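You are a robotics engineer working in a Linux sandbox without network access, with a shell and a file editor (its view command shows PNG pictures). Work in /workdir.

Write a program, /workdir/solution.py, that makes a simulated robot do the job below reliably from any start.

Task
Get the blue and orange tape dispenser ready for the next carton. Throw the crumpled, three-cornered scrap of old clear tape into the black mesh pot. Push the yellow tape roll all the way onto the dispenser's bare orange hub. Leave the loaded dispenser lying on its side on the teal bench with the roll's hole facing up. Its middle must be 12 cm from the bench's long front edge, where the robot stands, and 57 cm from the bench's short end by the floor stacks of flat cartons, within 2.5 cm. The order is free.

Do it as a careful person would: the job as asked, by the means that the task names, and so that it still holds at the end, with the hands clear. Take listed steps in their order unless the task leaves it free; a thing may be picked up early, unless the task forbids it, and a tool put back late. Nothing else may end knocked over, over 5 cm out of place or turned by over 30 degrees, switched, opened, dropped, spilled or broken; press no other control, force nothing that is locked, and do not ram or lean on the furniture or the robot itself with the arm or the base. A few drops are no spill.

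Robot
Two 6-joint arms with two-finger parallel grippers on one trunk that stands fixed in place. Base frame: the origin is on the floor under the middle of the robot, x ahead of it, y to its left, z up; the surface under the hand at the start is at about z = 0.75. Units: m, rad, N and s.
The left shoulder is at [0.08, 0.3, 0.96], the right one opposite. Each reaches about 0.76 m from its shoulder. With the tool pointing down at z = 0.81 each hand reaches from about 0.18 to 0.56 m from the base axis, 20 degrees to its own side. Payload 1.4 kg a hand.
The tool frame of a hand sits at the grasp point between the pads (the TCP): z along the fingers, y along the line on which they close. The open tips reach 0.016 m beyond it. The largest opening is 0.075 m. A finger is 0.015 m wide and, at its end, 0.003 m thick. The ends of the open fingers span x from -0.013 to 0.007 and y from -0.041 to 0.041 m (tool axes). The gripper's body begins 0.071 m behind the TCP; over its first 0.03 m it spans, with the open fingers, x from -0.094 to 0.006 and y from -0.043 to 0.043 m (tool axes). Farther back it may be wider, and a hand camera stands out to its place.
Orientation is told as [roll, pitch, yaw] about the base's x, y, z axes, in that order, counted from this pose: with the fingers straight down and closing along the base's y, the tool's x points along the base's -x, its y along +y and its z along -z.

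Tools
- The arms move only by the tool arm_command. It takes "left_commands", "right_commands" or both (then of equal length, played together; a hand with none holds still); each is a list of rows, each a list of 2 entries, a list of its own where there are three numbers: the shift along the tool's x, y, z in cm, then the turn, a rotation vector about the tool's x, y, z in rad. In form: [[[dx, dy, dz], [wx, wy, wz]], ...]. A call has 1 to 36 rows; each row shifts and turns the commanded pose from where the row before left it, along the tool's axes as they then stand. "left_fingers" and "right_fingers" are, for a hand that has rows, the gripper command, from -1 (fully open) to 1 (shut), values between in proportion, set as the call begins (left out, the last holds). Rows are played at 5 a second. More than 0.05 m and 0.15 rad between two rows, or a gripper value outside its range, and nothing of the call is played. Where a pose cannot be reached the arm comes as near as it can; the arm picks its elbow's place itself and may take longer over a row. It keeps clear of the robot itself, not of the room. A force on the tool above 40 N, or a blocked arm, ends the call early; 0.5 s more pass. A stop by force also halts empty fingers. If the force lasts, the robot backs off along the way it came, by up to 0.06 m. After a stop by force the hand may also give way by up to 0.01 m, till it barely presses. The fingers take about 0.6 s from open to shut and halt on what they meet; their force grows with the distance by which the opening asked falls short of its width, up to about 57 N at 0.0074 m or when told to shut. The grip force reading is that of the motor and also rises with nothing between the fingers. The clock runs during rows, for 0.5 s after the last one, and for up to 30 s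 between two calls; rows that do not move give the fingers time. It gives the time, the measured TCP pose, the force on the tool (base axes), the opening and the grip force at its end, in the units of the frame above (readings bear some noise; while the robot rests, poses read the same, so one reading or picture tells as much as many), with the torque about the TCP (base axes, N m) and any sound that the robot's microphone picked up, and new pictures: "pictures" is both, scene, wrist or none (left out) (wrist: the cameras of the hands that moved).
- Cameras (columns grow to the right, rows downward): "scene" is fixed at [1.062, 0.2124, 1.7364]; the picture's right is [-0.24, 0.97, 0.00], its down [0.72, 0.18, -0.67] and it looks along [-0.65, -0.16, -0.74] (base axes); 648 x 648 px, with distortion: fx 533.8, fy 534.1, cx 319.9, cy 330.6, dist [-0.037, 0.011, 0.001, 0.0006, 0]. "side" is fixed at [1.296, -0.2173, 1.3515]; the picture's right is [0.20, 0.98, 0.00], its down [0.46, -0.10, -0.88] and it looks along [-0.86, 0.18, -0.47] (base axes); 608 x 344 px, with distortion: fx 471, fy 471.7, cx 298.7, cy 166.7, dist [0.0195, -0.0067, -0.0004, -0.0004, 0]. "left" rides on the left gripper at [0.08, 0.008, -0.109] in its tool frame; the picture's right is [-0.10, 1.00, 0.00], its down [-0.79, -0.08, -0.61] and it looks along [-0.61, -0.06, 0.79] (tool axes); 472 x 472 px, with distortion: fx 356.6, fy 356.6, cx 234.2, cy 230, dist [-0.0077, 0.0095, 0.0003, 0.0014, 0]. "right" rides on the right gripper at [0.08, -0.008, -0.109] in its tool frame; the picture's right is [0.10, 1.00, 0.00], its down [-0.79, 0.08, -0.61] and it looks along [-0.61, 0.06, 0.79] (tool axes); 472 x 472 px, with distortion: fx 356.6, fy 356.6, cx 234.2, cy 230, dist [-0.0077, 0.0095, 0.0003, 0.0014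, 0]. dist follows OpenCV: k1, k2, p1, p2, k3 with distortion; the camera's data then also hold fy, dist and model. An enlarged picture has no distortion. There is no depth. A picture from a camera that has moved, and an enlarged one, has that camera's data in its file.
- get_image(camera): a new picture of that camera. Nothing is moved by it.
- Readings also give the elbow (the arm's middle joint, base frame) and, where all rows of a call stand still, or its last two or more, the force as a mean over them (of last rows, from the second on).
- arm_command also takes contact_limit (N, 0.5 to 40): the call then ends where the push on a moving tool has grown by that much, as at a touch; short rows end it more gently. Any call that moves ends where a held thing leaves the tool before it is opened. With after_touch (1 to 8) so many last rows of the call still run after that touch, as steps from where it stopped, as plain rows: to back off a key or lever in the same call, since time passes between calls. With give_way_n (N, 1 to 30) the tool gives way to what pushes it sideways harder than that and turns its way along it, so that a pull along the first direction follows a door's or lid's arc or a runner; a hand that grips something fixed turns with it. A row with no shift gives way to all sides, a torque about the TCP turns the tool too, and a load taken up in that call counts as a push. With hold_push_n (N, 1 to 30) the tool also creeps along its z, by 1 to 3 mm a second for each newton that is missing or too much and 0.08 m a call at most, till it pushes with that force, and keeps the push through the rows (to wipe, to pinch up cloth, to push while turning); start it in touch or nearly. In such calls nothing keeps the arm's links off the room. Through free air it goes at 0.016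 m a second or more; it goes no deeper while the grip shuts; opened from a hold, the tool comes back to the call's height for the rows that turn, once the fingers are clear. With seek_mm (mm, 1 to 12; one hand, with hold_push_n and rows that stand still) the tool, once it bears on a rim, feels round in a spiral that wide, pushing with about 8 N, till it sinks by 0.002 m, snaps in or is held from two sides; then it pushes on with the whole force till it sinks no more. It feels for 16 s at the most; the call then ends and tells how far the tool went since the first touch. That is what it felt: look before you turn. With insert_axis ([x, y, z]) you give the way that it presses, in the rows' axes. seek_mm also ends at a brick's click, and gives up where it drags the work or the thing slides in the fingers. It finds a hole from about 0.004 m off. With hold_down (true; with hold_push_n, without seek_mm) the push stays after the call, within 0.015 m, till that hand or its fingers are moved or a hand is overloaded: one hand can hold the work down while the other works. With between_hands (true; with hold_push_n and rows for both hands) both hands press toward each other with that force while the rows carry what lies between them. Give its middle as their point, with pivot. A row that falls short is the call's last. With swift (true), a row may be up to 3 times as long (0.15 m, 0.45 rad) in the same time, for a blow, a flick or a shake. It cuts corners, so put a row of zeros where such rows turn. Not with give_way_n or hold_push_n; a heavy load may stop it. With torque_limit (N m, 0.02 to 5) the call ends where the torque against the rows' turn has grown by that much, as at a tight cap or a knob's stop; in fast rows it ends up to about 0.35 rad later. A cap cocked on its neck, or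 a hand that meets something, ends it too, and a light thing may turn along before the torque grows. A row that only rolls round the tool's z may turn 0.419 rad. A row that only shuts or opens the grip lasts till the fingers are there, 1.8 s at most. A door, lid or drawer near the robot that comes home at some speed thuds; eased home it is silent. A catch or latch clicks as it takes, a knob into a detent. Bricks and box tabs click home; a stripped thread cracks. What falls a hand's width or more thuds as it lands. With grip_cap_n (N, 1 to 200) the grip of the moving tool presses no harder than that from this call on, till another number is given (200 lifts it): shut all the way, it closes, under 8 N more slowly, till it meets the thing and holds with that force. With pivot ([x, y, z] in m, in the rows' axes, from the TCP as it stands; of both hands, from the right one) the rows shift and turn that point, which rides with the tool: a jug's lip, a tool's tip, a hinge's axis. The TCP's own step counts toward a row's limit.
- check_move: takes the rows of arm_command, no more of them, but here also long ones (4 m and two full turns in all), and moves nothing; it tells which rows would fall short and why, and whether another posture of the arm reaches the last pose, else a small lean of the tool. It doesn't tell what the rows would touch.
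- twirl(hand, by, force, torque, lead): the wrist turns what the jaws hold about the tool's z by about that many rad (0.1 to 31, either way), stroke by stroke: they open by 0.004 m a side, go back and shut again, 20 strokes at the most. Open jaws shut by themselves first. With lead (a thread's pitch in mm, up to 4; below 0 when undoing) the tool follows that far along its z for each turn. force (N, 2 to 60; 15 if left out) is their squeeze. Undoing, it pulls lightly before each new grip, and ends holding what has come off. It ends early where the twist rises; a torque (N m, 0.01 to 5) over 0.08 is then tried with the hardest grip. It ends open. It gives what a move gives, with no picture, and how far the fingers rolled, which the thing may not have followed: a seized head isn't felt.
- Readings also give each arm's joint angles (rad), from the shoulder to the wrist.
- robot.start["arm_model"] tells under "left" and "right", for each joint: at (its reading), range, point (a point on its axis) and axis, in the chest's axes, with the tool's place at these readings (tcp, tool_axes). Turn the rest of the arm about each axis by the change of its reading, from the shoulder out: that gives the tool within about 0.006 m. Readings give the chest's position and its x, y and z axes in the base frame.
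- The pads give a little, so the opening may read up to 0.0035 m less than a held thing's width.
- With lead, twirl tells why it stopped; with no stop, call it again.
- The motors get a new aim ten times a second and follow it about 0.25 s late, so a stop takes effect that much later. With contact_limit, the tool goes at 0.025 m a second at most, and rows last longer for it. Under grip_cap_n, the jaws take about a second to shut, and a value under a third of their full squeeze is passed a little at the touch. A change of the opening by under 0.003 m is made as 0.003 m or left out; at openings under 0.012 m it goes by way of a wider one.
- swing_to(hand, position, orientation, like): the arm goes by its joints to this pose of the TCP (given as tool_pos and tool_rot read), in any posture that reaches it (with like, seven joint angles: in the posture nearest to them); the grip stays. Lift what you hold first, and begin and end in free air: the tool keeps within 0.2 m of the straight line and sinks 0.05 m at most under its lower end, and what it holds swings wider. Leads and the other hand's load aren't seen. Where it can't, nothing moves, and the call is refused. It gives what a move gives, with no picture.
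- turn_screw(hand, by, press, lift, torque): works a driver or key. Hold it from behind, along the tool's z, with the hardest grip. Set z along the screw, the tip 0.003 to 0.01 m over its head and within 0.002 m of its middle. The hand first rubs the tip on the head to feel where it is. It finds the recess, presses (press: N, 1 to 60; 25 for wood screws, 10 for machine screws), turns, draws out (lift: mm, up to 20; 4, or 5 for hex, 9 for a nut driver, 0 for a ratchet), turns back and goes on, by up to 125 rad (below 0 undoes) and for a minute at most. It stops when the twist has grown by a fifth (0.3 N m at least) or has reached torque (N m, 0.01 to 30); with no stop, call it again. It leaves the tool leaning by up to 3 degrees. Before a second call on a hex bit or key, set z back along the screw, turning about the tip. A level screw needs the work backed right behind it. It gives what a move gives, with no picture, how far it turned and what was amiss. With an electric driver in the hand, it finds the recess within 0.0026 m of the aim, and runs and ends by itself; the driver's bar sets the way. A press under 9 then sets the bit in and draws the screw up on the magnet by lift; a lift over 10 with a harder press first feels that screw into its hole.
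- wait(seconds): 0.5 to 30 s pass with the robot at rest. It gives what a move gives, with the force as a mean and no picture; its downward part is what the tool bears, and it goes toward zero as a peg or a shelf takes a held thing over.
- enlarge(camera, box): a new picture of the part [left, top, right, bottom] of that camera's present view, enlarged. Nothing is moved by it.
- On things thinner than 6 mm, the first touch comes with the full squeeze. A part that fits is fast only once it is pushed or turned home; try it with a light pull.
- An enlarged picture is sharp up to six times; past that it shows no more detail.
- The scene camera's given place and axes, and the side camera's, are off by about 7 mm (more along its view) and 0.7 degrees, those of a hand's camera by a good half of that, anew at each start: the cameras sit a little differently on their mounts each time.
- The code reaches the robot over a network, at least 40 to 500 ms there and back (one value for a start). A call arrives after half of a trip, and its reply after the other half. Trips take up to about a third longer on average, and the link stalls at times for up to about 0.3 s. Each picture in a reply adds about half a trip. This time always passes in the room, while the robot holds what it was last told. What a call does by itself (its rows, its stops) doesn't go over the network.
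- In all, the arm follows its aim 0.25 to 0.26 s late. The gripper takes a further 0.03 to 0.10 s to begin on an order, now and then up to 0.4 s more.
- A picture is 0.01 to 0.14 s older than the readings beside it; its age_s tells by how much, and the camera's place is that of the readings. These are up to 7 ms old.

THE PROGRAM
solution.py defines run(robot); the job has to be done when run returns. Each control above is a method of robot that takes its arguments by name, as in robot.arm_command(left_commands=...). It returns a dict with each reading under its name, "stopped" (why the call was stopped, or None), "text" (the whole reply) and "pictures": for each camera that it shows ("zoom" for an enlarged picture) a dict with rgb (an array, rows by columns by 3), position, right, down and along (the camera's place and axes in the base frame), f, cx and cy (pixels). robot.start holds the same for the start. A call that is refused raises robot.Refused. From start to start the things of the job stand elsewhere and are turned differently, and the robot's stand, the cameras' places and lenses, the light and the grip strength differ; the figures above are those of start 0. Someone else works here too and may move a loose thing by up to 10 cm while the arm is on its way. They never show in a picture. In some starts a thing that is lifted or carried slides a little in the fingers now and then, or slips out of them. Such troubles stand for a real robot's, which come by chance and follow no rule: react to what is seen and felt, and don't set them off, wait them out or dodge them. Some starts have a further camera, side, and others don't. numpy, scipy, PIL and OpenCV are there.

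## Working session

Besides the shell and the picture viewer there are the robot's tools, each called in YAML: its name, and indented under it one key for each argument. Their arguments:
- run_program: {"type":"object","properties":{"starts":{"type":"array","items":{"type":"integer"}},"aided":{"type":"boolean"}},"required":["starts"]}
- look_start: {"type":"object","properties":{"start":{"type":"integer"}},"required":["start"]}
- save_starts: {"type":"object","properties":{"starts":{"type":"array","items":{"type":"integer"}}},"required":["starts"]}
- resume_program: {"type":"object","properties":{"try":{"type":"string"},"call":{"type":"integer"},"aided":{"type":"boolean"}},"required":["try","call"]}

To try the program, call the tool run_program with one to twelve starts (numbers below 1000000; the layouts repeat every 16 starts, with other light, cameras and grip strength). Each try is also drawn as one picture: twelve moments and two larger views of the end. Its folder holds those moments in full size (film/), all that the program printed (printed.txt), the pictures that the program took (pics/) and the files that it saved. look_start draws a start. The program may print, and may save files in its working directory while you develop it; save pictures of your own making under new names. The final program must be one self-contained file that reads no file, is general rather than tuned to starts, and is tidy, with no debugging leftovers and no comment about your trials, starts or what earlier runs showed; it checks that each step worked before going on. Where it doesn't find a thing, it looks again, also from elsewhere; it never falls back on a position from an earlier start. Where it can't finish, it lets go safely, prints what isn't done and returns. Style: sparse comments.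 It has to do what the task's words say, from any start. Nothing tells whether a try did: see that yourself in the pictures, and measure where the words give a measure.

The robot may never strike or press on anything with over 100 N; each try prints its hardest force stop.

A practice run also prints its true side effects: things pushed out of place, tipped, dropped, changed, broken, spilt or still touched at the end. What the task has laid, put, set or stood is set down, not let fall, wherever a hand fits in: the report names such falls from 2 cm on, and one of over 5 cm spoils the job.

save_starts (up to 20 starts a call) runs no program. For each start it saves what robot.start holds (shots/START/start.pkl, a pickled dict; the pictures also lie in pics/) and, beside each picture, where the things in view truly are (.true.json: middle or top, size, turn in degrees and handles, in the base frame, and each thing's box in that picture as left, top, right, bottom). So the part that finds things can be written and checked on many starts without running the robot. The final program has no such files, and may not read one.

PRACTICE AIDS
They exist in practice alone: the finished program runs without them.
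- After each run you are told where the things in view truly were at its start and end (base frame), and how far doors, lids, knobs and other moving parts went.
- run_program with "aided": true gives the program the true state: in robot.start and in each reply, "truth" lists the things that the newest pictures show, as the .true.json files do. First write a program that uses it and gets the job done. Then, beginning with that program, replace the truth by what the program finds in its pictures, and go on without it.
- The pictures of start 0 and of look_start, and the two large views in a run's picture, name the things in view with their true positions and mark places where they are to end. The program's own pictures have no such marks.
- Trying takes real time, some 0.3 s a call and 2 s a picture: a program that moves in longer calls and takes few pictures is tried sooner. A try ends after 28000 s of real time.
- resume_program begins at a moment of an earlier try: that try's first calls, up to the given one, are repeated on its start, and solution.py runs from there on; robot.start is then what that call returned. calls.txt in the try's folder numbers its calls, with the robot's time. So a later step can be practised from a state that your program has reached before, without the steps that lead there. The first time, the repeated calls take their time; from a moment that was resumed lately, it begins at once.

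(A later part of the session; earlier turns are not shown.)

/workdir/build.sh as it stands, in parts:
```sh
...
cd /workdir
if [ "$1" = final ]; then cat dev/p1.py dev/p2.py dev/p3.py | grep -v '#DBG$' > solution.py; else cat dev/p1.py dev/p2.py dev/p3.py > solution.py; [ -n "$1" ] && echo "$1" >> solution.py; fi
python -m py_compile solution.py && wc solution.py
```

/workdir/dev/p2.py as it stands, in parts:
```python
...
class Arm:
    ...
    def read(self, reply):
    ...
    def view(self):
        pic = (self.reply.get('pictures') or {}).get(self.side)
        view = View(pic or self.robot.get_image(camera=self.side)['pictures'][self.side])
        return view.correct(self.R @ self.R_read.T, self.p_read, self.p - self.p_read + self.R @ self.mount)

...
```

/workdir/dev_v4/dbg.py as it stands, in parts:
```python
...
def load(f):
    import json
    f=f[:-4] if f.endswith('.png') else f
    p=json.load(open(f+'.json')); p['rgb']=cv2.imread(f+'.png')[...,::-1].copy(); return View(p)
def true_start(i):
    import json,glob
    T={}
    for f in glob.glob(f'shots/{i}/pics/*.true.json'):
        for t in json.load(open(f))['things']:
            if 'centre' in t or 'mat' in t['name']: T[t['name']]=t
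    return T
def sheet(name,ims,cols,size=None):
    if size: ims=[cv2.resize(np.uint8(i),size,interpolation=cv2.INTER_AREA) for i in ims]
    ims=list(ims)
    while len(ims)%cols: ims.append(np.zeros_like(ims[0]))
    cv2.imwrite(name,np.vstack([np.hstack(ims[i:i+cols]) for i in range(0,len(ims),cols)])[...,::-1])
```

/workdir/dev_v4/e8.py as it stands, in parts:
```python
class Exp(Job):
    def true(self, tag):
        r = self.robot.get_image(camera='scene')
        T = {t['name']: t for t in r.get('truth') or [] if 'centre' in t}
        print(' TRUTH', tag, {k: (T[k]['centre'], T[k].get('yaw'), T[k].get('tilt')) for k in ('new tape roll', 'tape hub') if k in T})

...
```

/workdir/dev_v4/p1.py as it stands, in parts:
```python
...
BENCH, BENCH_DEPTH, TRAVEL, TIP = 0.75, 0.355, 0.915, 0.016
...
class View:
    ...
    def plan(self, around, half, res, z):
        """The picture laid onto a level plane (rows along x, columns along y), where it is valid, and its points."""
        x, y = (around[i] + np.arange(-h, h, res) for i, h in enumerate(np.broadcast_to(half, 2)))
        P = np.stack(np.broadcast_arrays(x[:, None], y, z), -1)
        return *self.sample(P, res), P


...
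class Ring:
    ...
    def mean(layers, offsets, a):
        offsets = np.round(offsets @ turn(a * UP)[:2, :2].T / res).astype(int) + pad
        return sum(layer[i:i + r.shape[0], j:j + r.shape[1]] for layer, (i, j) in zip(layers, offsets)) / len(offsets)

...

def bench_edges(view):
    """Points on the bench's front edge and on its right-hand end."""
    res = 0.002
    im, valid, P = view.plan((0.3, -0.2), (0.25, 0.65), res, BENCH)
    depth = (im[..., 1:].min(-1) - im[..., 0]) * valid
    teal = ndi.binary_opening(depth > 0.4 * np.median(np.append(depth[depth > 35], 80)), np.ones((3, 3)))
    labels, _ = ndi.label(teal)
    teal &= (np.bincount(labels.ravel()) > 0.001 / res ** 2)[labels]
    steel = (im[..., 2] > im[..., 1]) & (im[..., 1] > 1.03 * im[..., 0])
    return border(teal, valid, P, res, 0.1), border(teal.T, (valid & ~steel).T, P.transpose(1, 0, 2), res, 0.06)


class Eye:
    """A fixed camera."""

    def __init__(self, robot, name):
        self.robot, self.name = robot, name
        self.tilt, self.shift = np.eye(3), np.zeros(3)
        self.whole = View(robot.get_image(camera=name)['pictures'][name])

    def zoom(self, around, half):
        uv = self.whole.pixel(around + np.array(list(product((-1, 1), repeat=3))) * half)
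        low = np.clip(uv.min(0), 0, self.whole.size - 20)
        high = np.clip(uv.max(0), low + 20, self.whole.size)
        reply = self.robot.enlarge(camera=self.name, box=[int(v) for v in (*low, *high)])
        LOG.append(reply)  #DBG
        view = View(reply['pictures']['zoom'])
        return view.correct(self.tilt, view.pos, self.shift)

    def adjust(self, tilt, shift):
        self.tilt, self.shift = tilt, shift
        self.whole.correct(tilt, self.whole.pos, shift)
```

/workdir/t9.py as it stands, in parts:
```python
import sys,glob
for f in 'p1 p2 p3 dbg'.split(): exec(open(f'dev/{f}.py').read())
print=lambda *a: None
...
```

run_program:
  starts: [228,218,230,227,229,235,224,233]

```text
start 228: the program ran to its end; ended at 69 s after 28 calls; force stops 0; side effects: none; picture: runs/026_start228/film.png
truly, at the start (base frame, m): crumpled tape scrap middle [0.306, 0.021, 0.755], turned 15.0 degrees; pen pot top [0.485, -0.169, 0.754], turned -56.0 degrees; tape hub middle [0.443, 0.049, 0.773], turned to -0.1 degrees (shut 0.0, open 360.0); tape dispenser middle [0.454, 0.024, 0.78], turned 118.0 degrees; teal bench mat top [0.43, 0.12, 0.75], turned -90.0 degrees; new tape roll middle [0.45, 0.2, 0.774], turned -90.0 degrees; pen pot middle [0.485, -0.169, 0.799], turned -56.0 degrees; marker pen middle [0.5, 0.45, 0.759], turned -90.0 degrees; sleeve offcut middle [0.605, -0.36, 0.751], turned -90.0 degrees; sleeve offcut middle [0.632, -0.298, 0.75], turned -89.0 degrees; sleeve offcut middle [0.63, -0.289, 0.747], turned -90.0 degrees; sleeve offcut middle [0.635, -0.246, 0.747], turned -90.0 degrees; sleeve offcut middle [0.649, -0.345, 0.747], turned -90.0 degrees; tape brake middle [0.402, 0.027, 0.78], turned to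 -0.0 degrees (shut 0.0, open 7.0); sleeve offcut middle [0.671, -0.244, 0.747], turned -90.0 degrees; pressure roller middle [0.509, -0.004, 0.78], turned to 0.0 degrees (shut 0.0, open 360.0)
truly, at the end (base frame, m): crumpled tape scrap middle [0.306, 0.021, 0.755], turned 15.0 degrees; pen pot top [0.485, -0.169, 0.754], turned -56.0 degrees; tape hub middle [0.443, 0.049, 0.773], turned to -0.1 degrees (shut 0.0, open 360.0); tape dispenser middle [0.454, 0.024, 0.78], turned 118.0 degrees; teal bench mat top [0.43, 0.12, 0.75], turned -90.0 degrees; marker pen middle [0.5, 0.45, 0.759], turned -90.0 degrees; new tape roll middle [0.45, 0.2, 0.774], turned -90.0 degrees; pen pot middle [0.485, -0.169, 0.799], turned -56.0 degrees; sleeve offcut middle [0.605, -0.36, 0.751], turned -90.0 degrees; sleeve snippet middle [0.608, 0.536, 0.751], turned -90.0 degrees
truly, parts that move: tape hub turns from 0 (shut) to 360 (open) degrees: -0.1 at the start, -0.1 to -0.1 on the way, -0.1 at the end; tape brake turns from 0 (shut) to 7 (open) degrees: -0 at the start, -0 to -0 on the way, -0 at the end; pressure roller turns from 0 (shut) to 360 (open) degrees: 0 at the start, 0 to 0 on the way, 0 at the end
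ENDS [np.float64(-14.9), np.float64(-14.8), np.float64(-15.9)]
Not done: the scrap is not seen in the pot; the dispenser is not on its place; the roll is not home on the hub

start 218: the program ran to its end; ended at 59 s after 26 calls; force stops 0; side effects: none; picture: runs/026_start218/film.png
truly, at the start (base frame, m): crumpled tape scrap middle [0.359, -0.073, 0.755], turned 77.0 degrees; pen pot top [0.48, -0.238, 0.754], turned -96.0 degrees; tape hub middle [0.54, -0.009, 0.773], turned to 0.0 degrees (shut 0.0, open 360.0); tape dispenser middle [0.552, -0.034, 0.78], turned 120.0 degrees; teal bench mat top [0.43, 0.07, 0.75], turned -90.0 degrees; pen pot middle [0.48, -0.238, 0.799], turned -96.0 degrees; marker pen middle [0.5, 0.4, 0.759], turned -90.0 degrees; new tape roll middle [0.45, 0.15, 0.774], turned -90.0 degrees; sleeve offcut middle [0.605, -0.41, 0.751], turned -90.0 degrees; sleeve offcut middle [0.63, -0.339, 0.747], turned -90.0 degrees; sleeve offcut middle [0.632, -0.348, 0.75], turned -89.0 degrees; sleeve offcut middle [0.635, -0.296, 0.747], turned -90.0 degrees; sleeve offcut middle [0.649, -0.395, 0.747], turned -90.0 degrees; tape brake middle [0.5, -0.032, 0.78], turned to -0.0 degrees (shut 0.0, open 7.0); sleeve offcut middle [0.671, -0.294, 0.747], turned -90.0 degrees; sleeve offcut middle [0.663, -0.156, 0.745], turned -90.0 degrees
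truly, at the end (base frame, m): crumpled tape scrap middle [0.359, -0.073, 0.755], turned 77.0 degrees; pen pot top [0.48, -0.238, 0.754], turned -96.0 degrees; tape hub middle [0.54, -0.009, 0.773], turned to 0.0 degrees (shut 0.0, open 360.0); tape dispenser middle [0.552, -0.034, 0.78], turned 120.0 degrees; teal bench mat top [0.43, 0.07, 0.75], turned -90.0 degrees; marker pen middle [0.5, 0.4, 0.759], turned -90.0 degrees; pen pot middle [0.48, -0.238, 0.799], turned -96.0 degrees; new tape roll middle [0.45, 0.15, 0.774], turned -90.0 degrees
truly, parts that move: tape hub turns from 0 (shut) to 360 (open) degrees: 0 at the start, 0 to 0 on the way, 0 at the end; tape brake turns from 0 (shut) to 7 (open) degrees: -0 at the start, -0 to -0 on the way, -0 at the end; pressure roller turns from 0 (shut) to 360 (open) degrees: 0 at the start, 0 to 0 on the way, 0 at the end
ENDS [np.float64(2.5), np.float64(-1.1), np.float64(6.4)]
Not done: the scrap is not seen in the pot; the dispenser is not on its place; the roll is not home on the hub

start 230: the program ran to its end; ended at 61 s after 27 calls; force stops 0; side effects: none; picture: runs/026_start230/film.png
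truly, at the start (base frame, m): crumpled tape scrap middle [0.368, -0.251, 0.755], turned -49.0 degrees; pen pot top [0.522, -0.236, 0.754], turned -142.0 degrees; tape hub middle [0.437, -0.03, 0.773], turned to -0.1 degrees (shut 0.0, open 360.0); tape dispenser middle [0.448, -0.055, 0.78], turned 118.0 degrees; teal bench mat top [0.43, 0.02, 0.75], turned -90.0 degrees; pen pot middle [0.522, -0.236, 0.799], turned -142.0 degrees; marker pen middle [0.5, 0.35, 0.759], turned -90.0 degrees; new tape roll middle [0.45, 0.1, 0.774], turned -90.0 degrees; pressure roller middle [0.503, -0.083, 0.78], turned to 0.0 degrees (shut 0.0, open 360.0); tape brake middle [0.396, -0.052, 0.78], turned to -0.0 degrees (shut 0.0, open 7.0); sleeve offcut middle [0.635, -0.346, 0.747], turned -90.0 degrees; sleeve offcut middle [0.63, -0.389, 0.747], turned -90.0 degrees; sleeve snippet middle [0.608, 0.436, 0.751], turned -90.0 degrees; sleeve offcut middle [0.632, -0.398, 0.75], turned -89.0 degrees; sleeve offcut middle [0.605, -0.46, 0.751], turned -90.0 degrees; sleeve offcut middle [0.671, -0.344, 0.747], turned -90.0 degrees
truly, at the end (base frame, m): crumpled tape scrap middle [0.368, -0.251, 0.755], turned -49.0 degrees; pen pot top [0.522, -0.236, 0.754], turned -142.0 degrees; tape hub middle [0.437, -0.03, 0.773], turned to -0.1 degrees (shut 0.0, open 360.0); tape dispenser middle [0.448, -0.055, 0.78], turned 118.0 degrees; teal bench mat top [0.43, 0.02, 0.75], turned -90.0 degrees; marker pen middle [0.5, 0.35, 0.759], turned -90.0 degrees; pen pot middle [0.522, -0.236, 0.799], turned -142.0 degrees; sleeve offcut middle [0.605, -0.46, 0.751], turned -90.0 degrees; sleeve snippet middle [0.608, 0.436, 0.751], turned -90.0 degrees
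truly, parts that move: tape hub turns from 0 (shut) to 360 (open) degrees: -0.1 at the start, -0.1 to -0.1 on the way, -0.1 at the end; pressure roller turns from 0 (shut) to 360 (open) degrees: 0 at the start, 0 to 0 on the way, 0 at the end; tape brake turns from 0 (shut) to 7 (open) degrees: -0 at the start, -0 to -0 on the way, -0 at the end
ENDS [np.float64(2.9), np.float64(-4.2), np.float64(-3.9)]
Not done: the scrap is not seen in the pot; the dispenser is not on its place; the roll is not home on the hub

start 227: the program ran to its end; ended at 6 s after 5 calls; force stops 0; side effects: none; picture: runs/026_start227/film.png
truly, at the start (base frame, m): crumpled tape scrap middle [0.406, -0.015, 0.755], turned 144.0 degrees; pen pot top [0.519, -0.251, 0.754], turned 152.0 degrees; tape hub middle [0.561, 0.072, 0.773], turned to -0.1 degrees (shut 0.0, open 360.0); tape dispenser middle [0.572, 0.047, 0.78], turned 118.0 degrees; teal bench mat top [0.48, 0.12, 0.75], turned -90.0 degrees; pen pot middle [0.519, -0.251, 0.799], turned 152.0 degrees; new tape roll middle [0.5, 0.2, 0.774], turned -90.0 degrees; marker pen middle [0.55, 0.45, 0.759], turned -90.0 degrees; sleeve offcut middle [0.655, -0.36, 0.751], turned -90.0 degrees; tape brake middle [0.52, 0.05, 0.78], turned to -0.0 degrees (shut 0.0, open 7.0); sleeve offcut middle [0.68, -0.289, 0.747], turned -90.0 degrees; sleeve offcut middle [0.682, -0.298, 0.75], turned -89.0 degrees; sleeve offcut middle [0.685, -0.246, 0.747], turned -90.0 degrees; sleeve offcut middle [0.699, -0.345, 0.747], turned -90.0 degrees; sleeve offcut middle [0.721, -0.244, 0.747], turned -90.0 degrees; pressure roller middle [0.627, 0.019, 0.78], turned to 0.0 degrees (shut 0.0, open 360.0)
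truly, at the end (base frame, m): crumpled tape scrap middle [0.406, -0.015, 0.755], turned 144.0 degrees; pen pot top [0.519, -0.251, 0.754], turned 152.0 degrees; tape hub middle [0.561, 0.072, 0.773], turned to -0.1 degrees (shut 0.0, open 360.0); tape dispenser middle [0.572, 0.047, 0.78], turned 118.0 degrees; teal bench mat top [0.48, 0.12, 0.75], turned -90.0 degrees; marker pen middle [0.55, 0.45, 0.759], turned -90.0 degrees; pen pot middle [0.519, -0.251, 0.799], turned 152.0 degrees; new tape roll middle [0.5, 0.2, 0.774], turned -90.0 degrees
truly, parts that move: tape hub turns from 0 (shut) to 360 (open) degrees: -0.1 at the start, -0.1 to -0.1 on the way, -0.1 at the end; tape brake turns from 0 (shut) to 7 (open) degrees: -0 at the start, -0 to -0 on the way, -0 at the end; pressure roller turns from 0 (shut) to 360 (open) degrees: 0 at the start, 0 to 0 on the way, 0 at the end
the right hand cannot reach [ 0.438 -0.55   0.915]
Not done: the scrap is not seen in the pot; the dispenser is not on its place; the roll is not home on the hub

start 229: the program ran to its end; ended at 57 s after 26 calls; force stops 0; side effects: none; picture: runs/026_start229/film.png
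truly, at the start (base frame, m): crumpled tape scrap middle [0.243, -0.209, 0.755], turned -67.0 degrees; pen pot top [0.374, -0.239, 0.754], turned 117.0 degrees; tape hub middle [0.491, 0.065, 0.773], turned to -0.0 degrees (shut 0.0, open 360.0); tape dispenser middle [0.503, 0.041, 0.78], turned 120.0 degrees; teal bench mat top [0.38, 0.12, 0.75], turned -90.0 degrees; pen pot middle [0.374, -0.239, 0.799], turned 117.0 degrees; new tape roll middle [0.4, 0.2, 0.774], turned -90.0 degrees; marker pen middle [0.45, 0.45, 0.759], turned -90.0 degrees; sleeve offcut middle [0.555, -0.36, 0.751], turned -90.0 degrees; sleeve offcut middle [0.582, -0.298, 0.75], turned -89.0 degrees; sleeve offcut middle [0.58, -0.289, 0.747], turned -90.0 degrees; sleeve offcut middle [0.585, -0.246, 0.747], turned -90.0 degrees; sleeve offcut middle [0.599, -0.345, 0.747], turned -90.0 degrees; sleeve offcut middle [0.621, -0.244, 0.747], turned -90.0 degrees; tape brake middle [0.452, 0.041, 0.78], turned to -0.0 degrees (shut 0.0, open 7.0); sleeve snippet middle [0.558, 0.536, 0.751], turned -90.0 degrees
truly, at the end (base frame, m): crumpled tape scrap middle [0.243, -0.209, 0.755], turned -67.0 degrees; pen pot top [0.374, -0.239, 0.754], turned 117.0 degrees; tape hub middle [0.491, 0.065, 0.773], turned to -0.0 degrees (shut 0.0, open 360.0); tape dispenser middle [0.503, 0.041, 0.78], turned 120.0 degrees; teal bench mat top [0.38, 0.12, 0.75], turned -90.0 degrees; marker pen middle [0.45, 0.45, 0.759], turned -90.0 degrees; pen pot middle [0.374, -0.239, 0.799], turned 117.0 degrees; new tape roll middle [0.4, 0.2, 0.774], turned -90.0 degrees; sleeve offcut middle [0.555, -0.36, 0.751], turned -90.0 degrees; sleeve snippet middle [0.558, 0.536, 0.751], turned -90.0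 degrees; sleeve offcut middle [0.599, -0.345, 0.747], turned -90.0 degrees; sleeve offcut middle [0.582, -0.298, 0.75], turned -89.0 degrees; sleeve offcut middle [0.58, -0.289, 0.747], turned -90.0 degrees
truly, parts that move: tape hub turns from 0 (shut) to 360 (open) degrees: -0 at the start, -0 to -0 on the way, -0 at the end; tape brake turns from 0 (shut) to 7 (open) degrees: -0 at the start, -0 to -0 on the way, -0 at the end; pressure roller turns from 0 (shut) to 360 (open) degrees: 0 at the start, 0 to 0 on the way, 0 at the end
ENDS [np.float64(1.1), np.float64(-6.9), np.float64(-0.6)]
Not done: the scrap is not seen in the pot; the dispenser is not on its place; the roll is not home on the hub

start 235: the program ran to its end; ended at 61 s after 26 calls; force stops 0; side effects: none; picture: runs/026_start235/film.png
truly, at the start (base frame, m): crumpled tape scrap middle [0.439, -0.148, 0.755], turned 91.0 degrees; pen pot top [0.461, -0.241, 0.754], turned 83.0 degrees; tape hub middle [0.488, 0.002, 0.773], turned to -0.1 degrees (shut 0.0, open 360.0); tape dispenser middle [0.499, -0.023, 0.78], turned 118.0 degrees; teal bench mat top [0.48, 0.07, 0.75], turned -90.0 degrees; pen pot middle [0.461, -0.241, 0.799], turned 83.0 degrees; new tape roll middle [0.5, 0.15, 0.774], turned -90.0 degrees; marker pen middle [0.55, 0.4, 0.759], turned -90.0 degrees; tape brake middle [0.447, -0.02, 0.78], turned to -0.0 degrees (shut 0.0, open 7.0); sleeve offcut middle [0.655, -0.41, 0.751], turned -90.0 degrees; pressure roller middle [0.554, -0.051, 0.78], turned to 0.0 degrees (shut 0.0, open 360.0); sleeve offcut middle [0.68, -0.339, 0.747], turned -90.0 degrees; sleeve offcut middle [0.682, -0.348, 0.75], turned -89.0 degrees; sleeve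 offcut middle [0.685, -0.296, 0.747], turned -90.0 degrees; sleeve offcut middle [0.699, -0.395, 0.747], turned -90.0 degrees; sleeve snippet middle [0.658, 0.486, 0.751], turned -90.0 degrees
truly, at the end (base frame, m): crumpled tape scrap middle [0.439, -0.148, 0.755], turned 91.0 degrees; pen pot top [0.461, -0.241, 0.754], turned 83.0 degrees; tape hub middle [0.488, 0.002, 0.773], turned to -0.1 degrees (shut 0.0, open 360.0); tape dispenser middle [0.499, -0.023, 0.78], turned 118.0 degrees; teal bench mat top [0.48, 0.07, 0.75], turned -90.0 degrees; pen pot middle [0.461, -0.241, 0.799], turned 83.0 degrees; marker pen middle [0.55, 0.4, 0.759], turned -90.0 degrees
truly, parts that move: tape hub turns from 0 (shut) to 360 (open) degrees: -0.1 at the start, -0.1 to -0.1 on the way, -0.1 at the end; tape brake turns from 0 (shut) to 7 (open) degrees: -0 at the start, -0 to -0 on the way, -0 at the end; pressure roller turns from 0 (shut) to 360 (open) degrees: 0 at the start, 0 to 0 on the way, 0 at the end
ENDS [np.float64(2.3), np.float64(3.8), np.float64(11.8)]
Not done: the scrap is not seen in the pot; the dispenser is not on its place; the roll is not home on the hub

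start 224: the program ran to its end; ended at 58 s after 26 calls; force stops 0; side effects: none; picture: runs/026_start224/film.png
truly, at the start (base frame, m): crumpled tape scrap middle [0.361, -0.091, 0.755], turned -90.0 degrees; pen pot top [0.519, -0.156, 0.754], turned -122.0 degrees; tape hub middle [0.506, 0.025, 0.773], turned to -0.1 degrees (shut 0.0, open 360.0); tape dispenser middle [0.517, 0.0, 0.78], turned 118.0 degrees; teal bench mat top [0.43, 0.07, 0.75], turned -90.0 degrees; marker pen middle [0.5, 0.4, 0.759], turned -90.0 degrees; new tape roll middle [0.45, 0.15, 0.774], turned -90.0 degrees; pen pot middle [0.519, -0.156, 0.799], turned -122.0 degrees; sleeve offcut middle [0.605, -0.41, 0.751], turned -90.0 degrees; sleeve offcut middle [0.63, -0.339, 0.747], turned -90.0 degrees; sleeve offcut middle [0.632, -0.348, 0.75], turned -89.0 degrees; sleeve offcut middle [0.635, -0.296, 0.747], turned -90.0 degrees; sleeve offcut middle [0.649, -0.395, 0.747], turned -90.0 degrees; sleeve offcut middle [0.671, -0.294, 0.747], turned -90.0 degrees; tape brake middle [0.465, 0.003, 0.78], turned to -0.0 degrees (shut 0.0, open 7.0); sleeve offcut middle [0.663, -0.156, 0.745], turned -90.0 degrees
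truly, at the end (base frame, m): crumpled tape scrap middle [0.361, -0.091, 0.755], turned -90.0 degrees; pen pot top [0.519, -0.156, 0.754], turned -122.0 degrees; tape hub middle [0.506, 0.025, 0.773], turned to -0.1 degrees (shut 0.0, open 360.0); tape dispenser middle [0.517, 0.0, 0.78], turned 118.0 degrees; teal bench mat top [0.43, 0.07, 0.75], turned -90.0 degrees; marker pen middle [0.5, 0.4, 0.759], turned -90.0 degrees; sleeve snippet middle [0.608, 0.486, 0.751], turned -90.0 degrees; sleeve offcut middle [0.605, -0.41, 0.751], turned -90.0 degrees; new tape roll middle [0.45, 0.15, 0.774], turned -90.0 degrees
truly, parts that move: tape hub turns from 0 (shut) to 360 (open) degrees: -0.1 at the start, -0.1 to -0.1 on the way, -0.1 at the end; tape brake turns from 0 (shut) to 7 (open) degrees: -0 at the start, -0 to -0 on the way, -0 at the end; pressure roller turns from 0 (shut) to 360 (open) degrees: 0 at the start, 0 to 0 on the way, 0 at the end
ENDS [np.float64(4.5), np.float64(-1.7), np.float64(2.0)]
Not done: the scrap is not seen in the pot; the dispenser is not on its place; the roll is not home on the hub

start 233: the program ran to its end; ended at 56 s after 25 calls; force stops 0; side effects: none; picture: runs/026_start233/film.png
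truly, at the start (base frame, m): crumpled tape scrap middle [0.38, -0.093, 0.755], turned 14.0 degrees; pen pot top [0.476, -0.134, 0.754], turned 7.0 degrees; tape hub middle [0.531, 0.045, 0.773], turned to -0.1 degrees (shut 0.0, open 360.0); tape dispenser middle [0.542, 0.02, 0.78], turned 118.0 degrees; teal bench mat top [0.43, 0.12, 0.75], turned -90.0 degrees; new tape roll middle [0.45, 0.2, 0.774], turned -90.0 degrees; pen pot middle [0.476, -0.134, 0.799], turned 7.0 degrees; marker pen middle [0.5, 0.45, 0.759], turned -90.0 degrees; sleeve offcut middle [0.605, -0.36, 0.751], turned -90.0 degrees; sleeve offcut middle [0.632, -0.298, 0.75], turned -89.0 degrees; sleeve offcut middle [0.63, -0.289, 0.747], turned -90.0 degrees; sleeve offcut middle [0.635, -0.246, 0.747], turned -90.0 degrees; sleeve offcut middle [0.649, -0.345, 0.747], turned -90.0 degrees; tape brake middle [0.49, 0.023, 0.78], turned to -0.0 degrees (shut 0.0, open 7.0); sleeve offcut middle [0.671, -0.244, 0.747], turned -90.0 degrees; sleeve snippet middle [0.608, 0.536, 0.751], turned -90.0 degrees
truly, at the end (base frame, m): crumpled tape scrap middle [0.38, -0.093, 0.755], turned 14.0 degrees; pen pot top [0.476, -0.134, 0.754], turned 7.0 degrees; tape hub middle [0.531, 0.045, 0.773], turned to -0.1 degrees (shut 0.0, open 360.0); tape dispenser middle [0.542, 0.02, 0.78], turned 118.0 degrees; teal bench mat top [0.43, 0.12, 0.75], turned -90.0 degrees; marker pen middle [0.5, 0.45, 0.759], turned -90.0 degrees; new tape roll middle [0.45, 0.2, 0.774], turned -90.0 degrees; sleeve snippet middle [0.608, 0.536, 0.751], turned -90.0 degrees
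truly, parts that move: tape hub turns from 0 (shut) to 360 (open) degrees: -0.1 at the start, -0.1 to -0.1 on the way, -0.1 at the end; tape brake turns from 0 (shut) to 7 (open) degrees: -0 at the start, -0 to -0 on the way, -0 at the end; pressure roller turns from 0 (shut) to 360 (open) degrees: 0 at the start, 0 to 0 on the way, 0 at the end
ENDS [np.float64(2.8), np.float64(1.4), np.float64(6.7)]
Not done: the scrap is not seen in the pot; the dispenser is not on its place; the roll is not home on the hub
```

```bash
cd /workdir; grep -H "edges" runs/01[89]*/dbg.txt runs/02[013]*/dbg.txt | grep None | cut -c1-230; grep -l edges runs/01[89]*/dbg.txt runs/02[013]*/dbg.txt | wc -l; ls runs/026_start228/pics | head -20; grep "wrist edge\|calibrated" runs/026_start228/dbg.txt; cat mm.py; cat dev/dbg.py
```

```text
runs/021_start217/dbg.txt:  edges [[(470, array([ 0.2489, -0.021 ,  0.75  ])), None], [(370, array([ 0.2505, -0.0179,  0.75  ])), (73, array([ 0.3253, -0.4929,  0.75  ]))]]
runs/021_start219/dbg.txt:  edges [[(460, array([ 0.293, -0.011,  0.75 ])), None], [(310, array([0.2959, 0.0452, 0.75  ])), (91, array([ 0.3975, -0.5512,  0.75  ]))]]
runs/023_start226/dbg.txt:  edges [[(501, array([ 0.2447, -0.052 ,  0.75  ])), None], [(429, array([ 0.2467, -0.0638,  0.75  ])), (98, array([ 0.3439, -0.5513,  0.75  ]))]]
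runs/023_start227/dbg.txt:  edges [[(467, array([ 0.298, -0.018,  0.75 ])), None], [(406, array([0.2991, 0.043 , 0.75  ])), (82, array([ 0.4469, -0.4961,  0.75  ]))]]
runs/023_start228/dbg.txt:  edges [[(461, array([ 0.2445, -0.012 ,  0.75  ])), None], [(420, array([ 0.2439, -0.0411,  0.75  ])), (69, array([ 0.3944, -0.5056,  0.75  ]))]]
runs/023_start232/dbg.txt:  edges [[(462, array([ 0.2451, -0.0273,  0.75  ])), (101, array([ 0.3588, -0.5022,  0.75  ]))], [(340, array([ 0.249 , -0.0192,  0.75  ])), None]]
runs/023_start235/dbg.txt:  edges [[(465, array([ 0.2874, -0.0246,  0.75  ])), (120, array([ 0.413 , -0.5587,  0.75  ]))], [(341, array([ 0.2889, -0.0281,  0.75  ])), None]]
44
000_left.json
000_left.png
000_right.json
000_right.png
000_scene.json
000_scene.png
000_side.json
000_side.png
004_scene.json
004_scene.png
005_side.json
005_side.png
006_zoom.json
006_zoom.png
007_right.json
007_right.png
008_right.json
008_right.png
010_right.json
010_right.png
  wrist edge [ 0.4393 -0.525   0.75  ] [ 0.4668 -0.5204  0.75  ]
  wrist edge [ 0.4418 -0.5275  0.75  ] [ 0.4683 -0.5203  0.75  ]
  calibrated left 6 [ 1.1 -1.1  0.8 -1.2  0.5 -5.9] mount [ 0.6 -2.4  3.3] worst 1.1
  calibrated right 5 [-1.7  2.9 -3.4  6.2  0.1 -3.4] mount [0.3 1.6 2.4] worst 1.9
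  wrist edge [ 0.4638 -0.5218  0.75  ] [ 0.4353 -0.5215  0.75  ]
import sys,cv2,numpy as np
# mm.py out cols size files...
out,cols,sz=sys.argv[1],int(sys.argv[2]),int(sys.argv[3]); ims=[]
for f in sys.argv[4:]:
    im=cv2.imread(f); s=sz/max(im.shape[:2]); im=cv2.resize(im,None,fx=s,fy=s,interpolation=cv2.INTER_AREA if s<1 else cv2.INTER_CUBIC)
    c=np.zeros((sz,sz,3),np.uint8); c[:im.shape[0],:im.shape[1]]=im[:sz,:sz]
    p=f.split('/'); lab=(p[1] if p[0]=='runs' else '')+' '+p[-1][:-4]
    cv2.putText(c,lab,(4,14),0,0.45,(0,255,255),1); ims.append(c)
while len(ims)%cols: ims.append(np.zeros_like(ims[0]))
cv2.imwrite(out,np.vstack([np.hstack(ims[i:i+cols]) for i in range(0,len(ims),cols)]))
def truth(r=None):
    T={}
    for x in ([r] if r else LOG):
        for t in x.get('truth') or []:
            if 'centre' in t or 'mat' in t['name']: T[t['name']]=t
    return T
def zoom(robot,cam,pt,half=.09):
    v=View(robot.start['pictures'][cam]); u,w=v.pixel(np.array(pt)); h=half/v.grain(np.array(pt))
    u=np.clip(u,h,v.w-h); w=np.clip(w,h,v.h-h)
    r=robot.enlarge(camera=cam,box=[int(u-h),int(w-h),int(u+h),int(w+h)]); LOG.append(r); return r
def dump(): pickle.dump(LOG,open('log.pkl','wb'))
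def draw(v,rings,s=2):
    im=cv2.resize(v.rgb,None,fx=s,fy=s,interpolation=cv2.INTER_CUBIC)
    for model,g in rings:
        for r,h,*_ in model:
            for p in v.pixel(circle(g.c,g.n,r,h,np.arange(90)*2*np.pi/90)): cv2.circle(im,tuple(np.clip((p+.5)*s-.5,-9999,9999).round().astype(int).tolist()),1,(255,255,255),-1)
        for e in getattr(g,'edges',[]):
            for p,w in zip(e[3],e[5]):
                if w>.3: cv2.circle(im,tuple(((p+.5)*s-.5).round().astype(int).tolist()),1,(255,0,255),-1)
    return im
def load(f):
    import json
    f=f[:-4] if f.endswith('.png') else f
    p=json.load(open(f+'.json')); p['rgb']=cv2.imread(f+'.png')[...,::-1].copy(); return View(p)
def true_start(i):
    import json,glob
    T={}
    for f in glob.glob(f'shots/{i}/pics/*.true.json'):
        for t in json.load(open(f))['things']:
            if 'centre' in t or 'mat' in t['name']: T[t['name']]=t
    return T
def sheet(name,ims,cols,size=None):
    if size: ims=[cv2.resize(np.uint8(i),size,interpolation=cv2.INTER_AREA) for i in ims]
    ims=list(ims)
    while len(ims)%cols: ims.append(np.zeros_like(ims[0]))
    cv2.imwrite(name,np.vstack([np.hstack(ims[i:i+cols]) for i in range(0,len(ims),cols)])[...,::-1])
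```

```bash
cd /workdir; python mm.py v/a.png 4 440 runs/026_start228/pics/00[478]_*.png runs/023_start226/pics/004_scene.png runs/023_start227/pics/004_scene.png runs/021_start217/pics/004_scene.png runs/021_start219/pics/004_scene.png runs/023_start224/pics/004_scene.png; ls runs/023_start226/pics | head -14
```

```text
000_left.json
000_left.png
000_right.json
000_right.png
000_scene.json
000_scene.png
000_side.json
000_side.png
004_scene.json
004_scene.png
005_side.json
005_side.png
006_zoom.json
006_zoom.png
```

View /workdir/v/a.png

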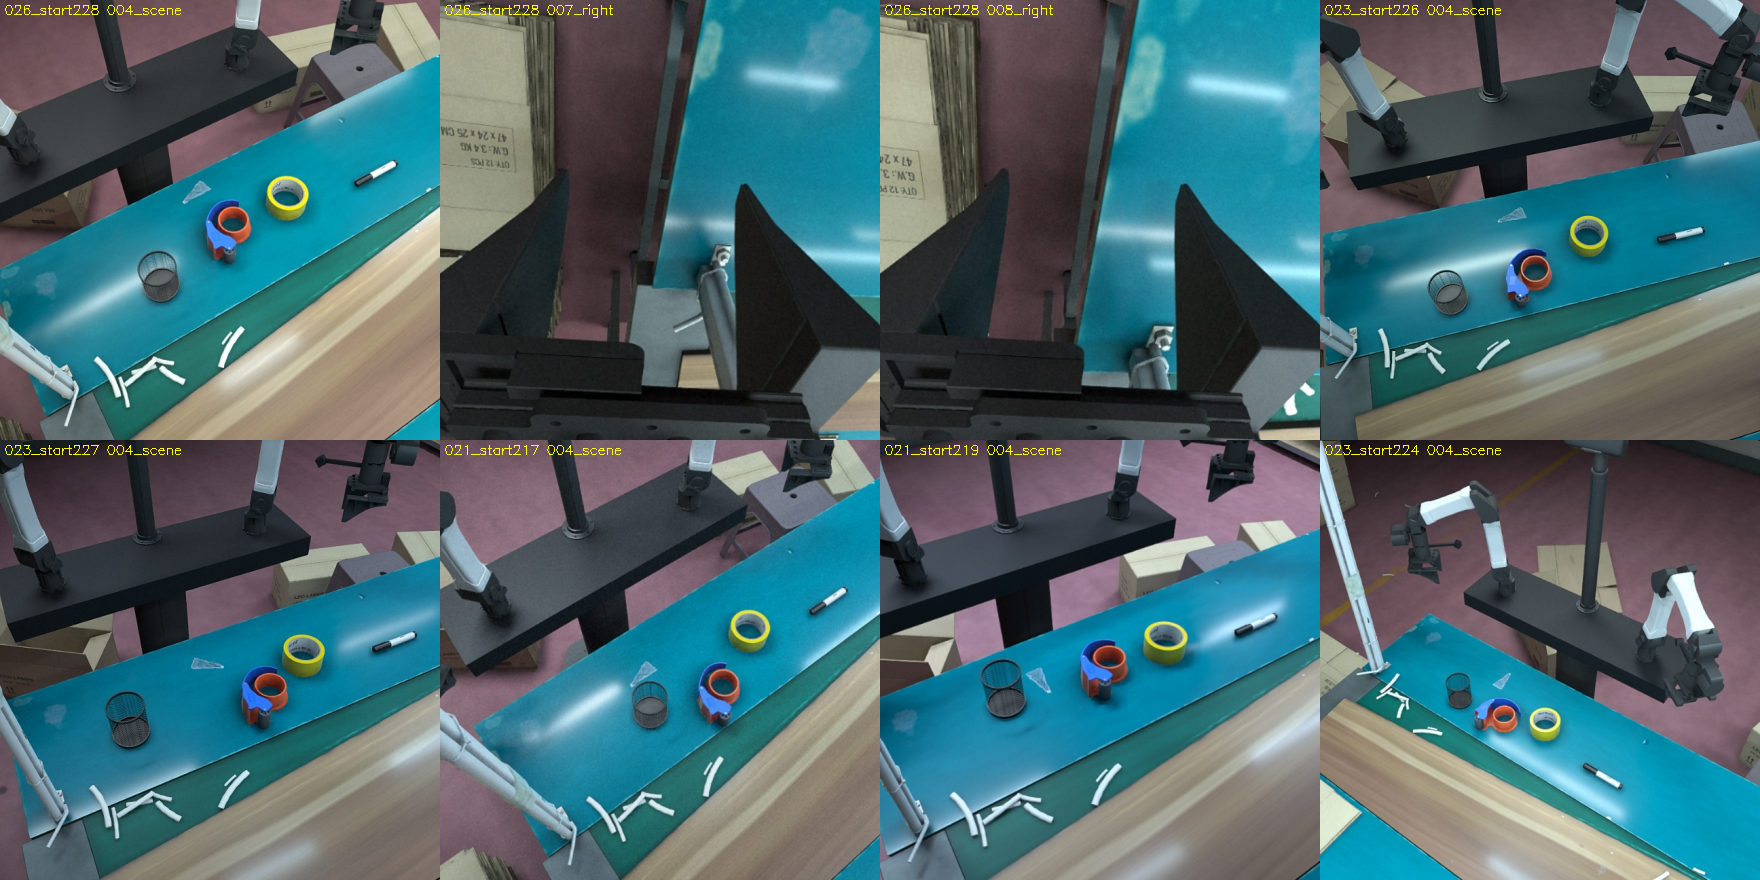

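```bash
cd /workdir; cat > t10.py <<'E'
import glob,sys
for f in 'p1 p2 p3 dbg'.split(): exec(open(f'dev/{f}.py').read())
print=builtins.print
src=open('dev/p1.py').read(); src=src[src.index('def bench_edges'):src.index('class Eye')]
exec(src.replace('def bench_edges','def edges2').replace('(0.3, -0.2), (0.25, 0.65)','(0.37, -0.2), (0.32, 0.65)'))
files=[]
for d in sorted(glob.glob('runs/01[89]_*')+glob.glob('runs/02[013]_*')):
    n=int(d.split('start')[1])
    for cam in ('scene','side'):
        f=sorted(glob.glob(d+f'/pics/*_{cam}.png'))
        if len(f)>1: files.append((n,cam,f[1]))
for d in glob.glob('shots/*'):
    n=int(d.split('/')[1])
    for cam in ('scene','side'):
        f=glob.glob(d+f'/pics/*{cam}.png')
        if f: files.append((n,cam,f[0]))
res={}
for n,cam,f in files:
    v=load(f); M=np.array(true_start(n%16)['teal bench mat']['top'])
    out=[]
    for fn in (bench_edges,edges2):
        a,b=fn(v)
        out+=[np.nan if a is None else 1000*(a[:,0].mean()-M[0]+.18), np.nan if b is None else 1000*(b[:,1].mean()-M[1]+.624)]
    res.setdefault((cam,f[:4]),[]).append(out)
    if abs(out[1]-out[3])>4 or abs(out[0]-out[2])>3 or np.isnan(out[1])!=np.isnan(out[3]): print(n,cam,np.round(out,1))
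for k,r in res.items():
    r=np.array(r); print(k,len(r),'missing',np.isnan(r).sum(0),'max',np.nanmax(np.abs(r),0).round(1))
E
python t10.py
```

```text
217 scene [ 4.2  nan  4.1 19.1]
227 scene [-0.7  nan -0.8 21. ]
228 scene [-11.4   nan -11.7   7.8]
84 side [-53.9   nan -54.8 -20.6]
35 side [ 3.6  nan  3.6 15. ]
95 scene [-7.5  8.  -7.6  nan]
13 scene [ 6.4 23.3  6.3  nan]
37 side [-1.2  nan -2.4  9.2]
61 scene [-0.6 15.2 -1.3  nan]
('scene', 'runs') 44 missing [0 5 0 2] max [31.1 37.  31.3 36.8]
('side', 'runs') 44 missing [0 2 0 2] max [39.1 26.1 39.2 26.2]
('scene', 'shot') 96 missing [ 0 11  1 14] max [44.4 43.2 44.5 43.3]
('side', 'shot') 96 missing [0 9 0 6] max [70.4 49.2 71.5 47.7]
```

```bash
cd /workdir; cp dev/p1.py /tmp/p1_old.py; python - <<'E'
p=open('dev/p1.py').read()
old=p[p.index('def bench_edges'):p.index('class Eye')]
new='''def bench_edges(view, far=0.55):
    """Points on the bench's front edge and on its right-hand end, up to `far` ahead of the robot."""
    res = 0.002
    im, valid, P = view.plan((far / 2 + 0.025, -0.2), (far / 2 - 0.025, 0.65), res, BENCH)
'''+old[old.index('    depth = '):]
open('dev/p1.py','w').write(p.replace(old,new))
t=open('t10.py').read()
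t=t.replace(t[t.index('src=open'):t.index('files=[]')],'''def edges2(v):
    a,b=bench_edges(v)
    return a, bench_edges(v, a[:,0].mean()+BENCH_DEPTH-0.01)[1] if a is not None else None
''')
open('t10.py','w').write(t)
E
python t10.py
```

```text
217 scene [ 4.2  nan  4.2 19.5]
227 scene [-0.7  nan -0.7 21. ]
228 scene [-11.4   nan -11.4   8.3]
35 side [ 3.6  nan  3.6 15. ]
('scene', 'runs') 44 missing [0 5 0 2] max [31.1 37.  31.1 37. ]
('side', 'runs') 44 missing [0 2 0 2] max [39.1 26.1 39.1 26.1]
('scene', 'shot') 96 missing [ 0 11  0 11] max [44.4 43.2 44.4 43.2]
('side', 'shot') 96 missing [0 9 0 8] max [70.4 49.2 70.4 49.3]
```

```bash
cd /workdir; cat > t11.py <<'E'
import glob,sys
for f in 'p1 p2 p3 dbg'.split(): exec(open(f'dev/{f}.py').read())
print=builtins.print
ims=[]
for d in ('runs/026_start224','runs/026_start233'):
    fs=sorted(glob.glob(d+'/pics/*_right.png'))[1:3]
    for f in fs:
        v=load(f); print(f,v.pos)
        im=cv2.resize(v.rgb,None,fx=1.0,fy=1.0)
        ims.append(np.uint8(255*(im/255)**0.6))
sheet('v/a.png',ims,4)
E
python t11.py; python - <<'E'
import json,glob
for f in glob.glob('/workdir/shots/0/pics/*scene.true.json'):
    j=json.load(open(f))
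    print(j.keys())
    for t in j['things']:
        if 'mat' in t['name'] or 'bench' in t['name']: print(t)
    print({k:v for k,v in j.items() if k!='things'})
E
```

```text
runs/026_start224/pics/007_right.png [ 0.3038 -0.5573  1.024 ]
runs/026_start224/pics/008_right.png [ 0.3034 -0.5595  0.9189]
runs/026_start233/pics/007_right.png [ 0.3023 -0.5573  1.0228]
runs/026_start233/pics/008_right.png [ 0.3034 -0.5107  0.9183]
dict_keys(['time_s', 'things'])
{'name': 'teal bench mat', 'top': [0.43, 0.07, 0.75], 'size': [1.04, 0.34], 'yaw': -90.0}
{'time_s': 0.0}
```

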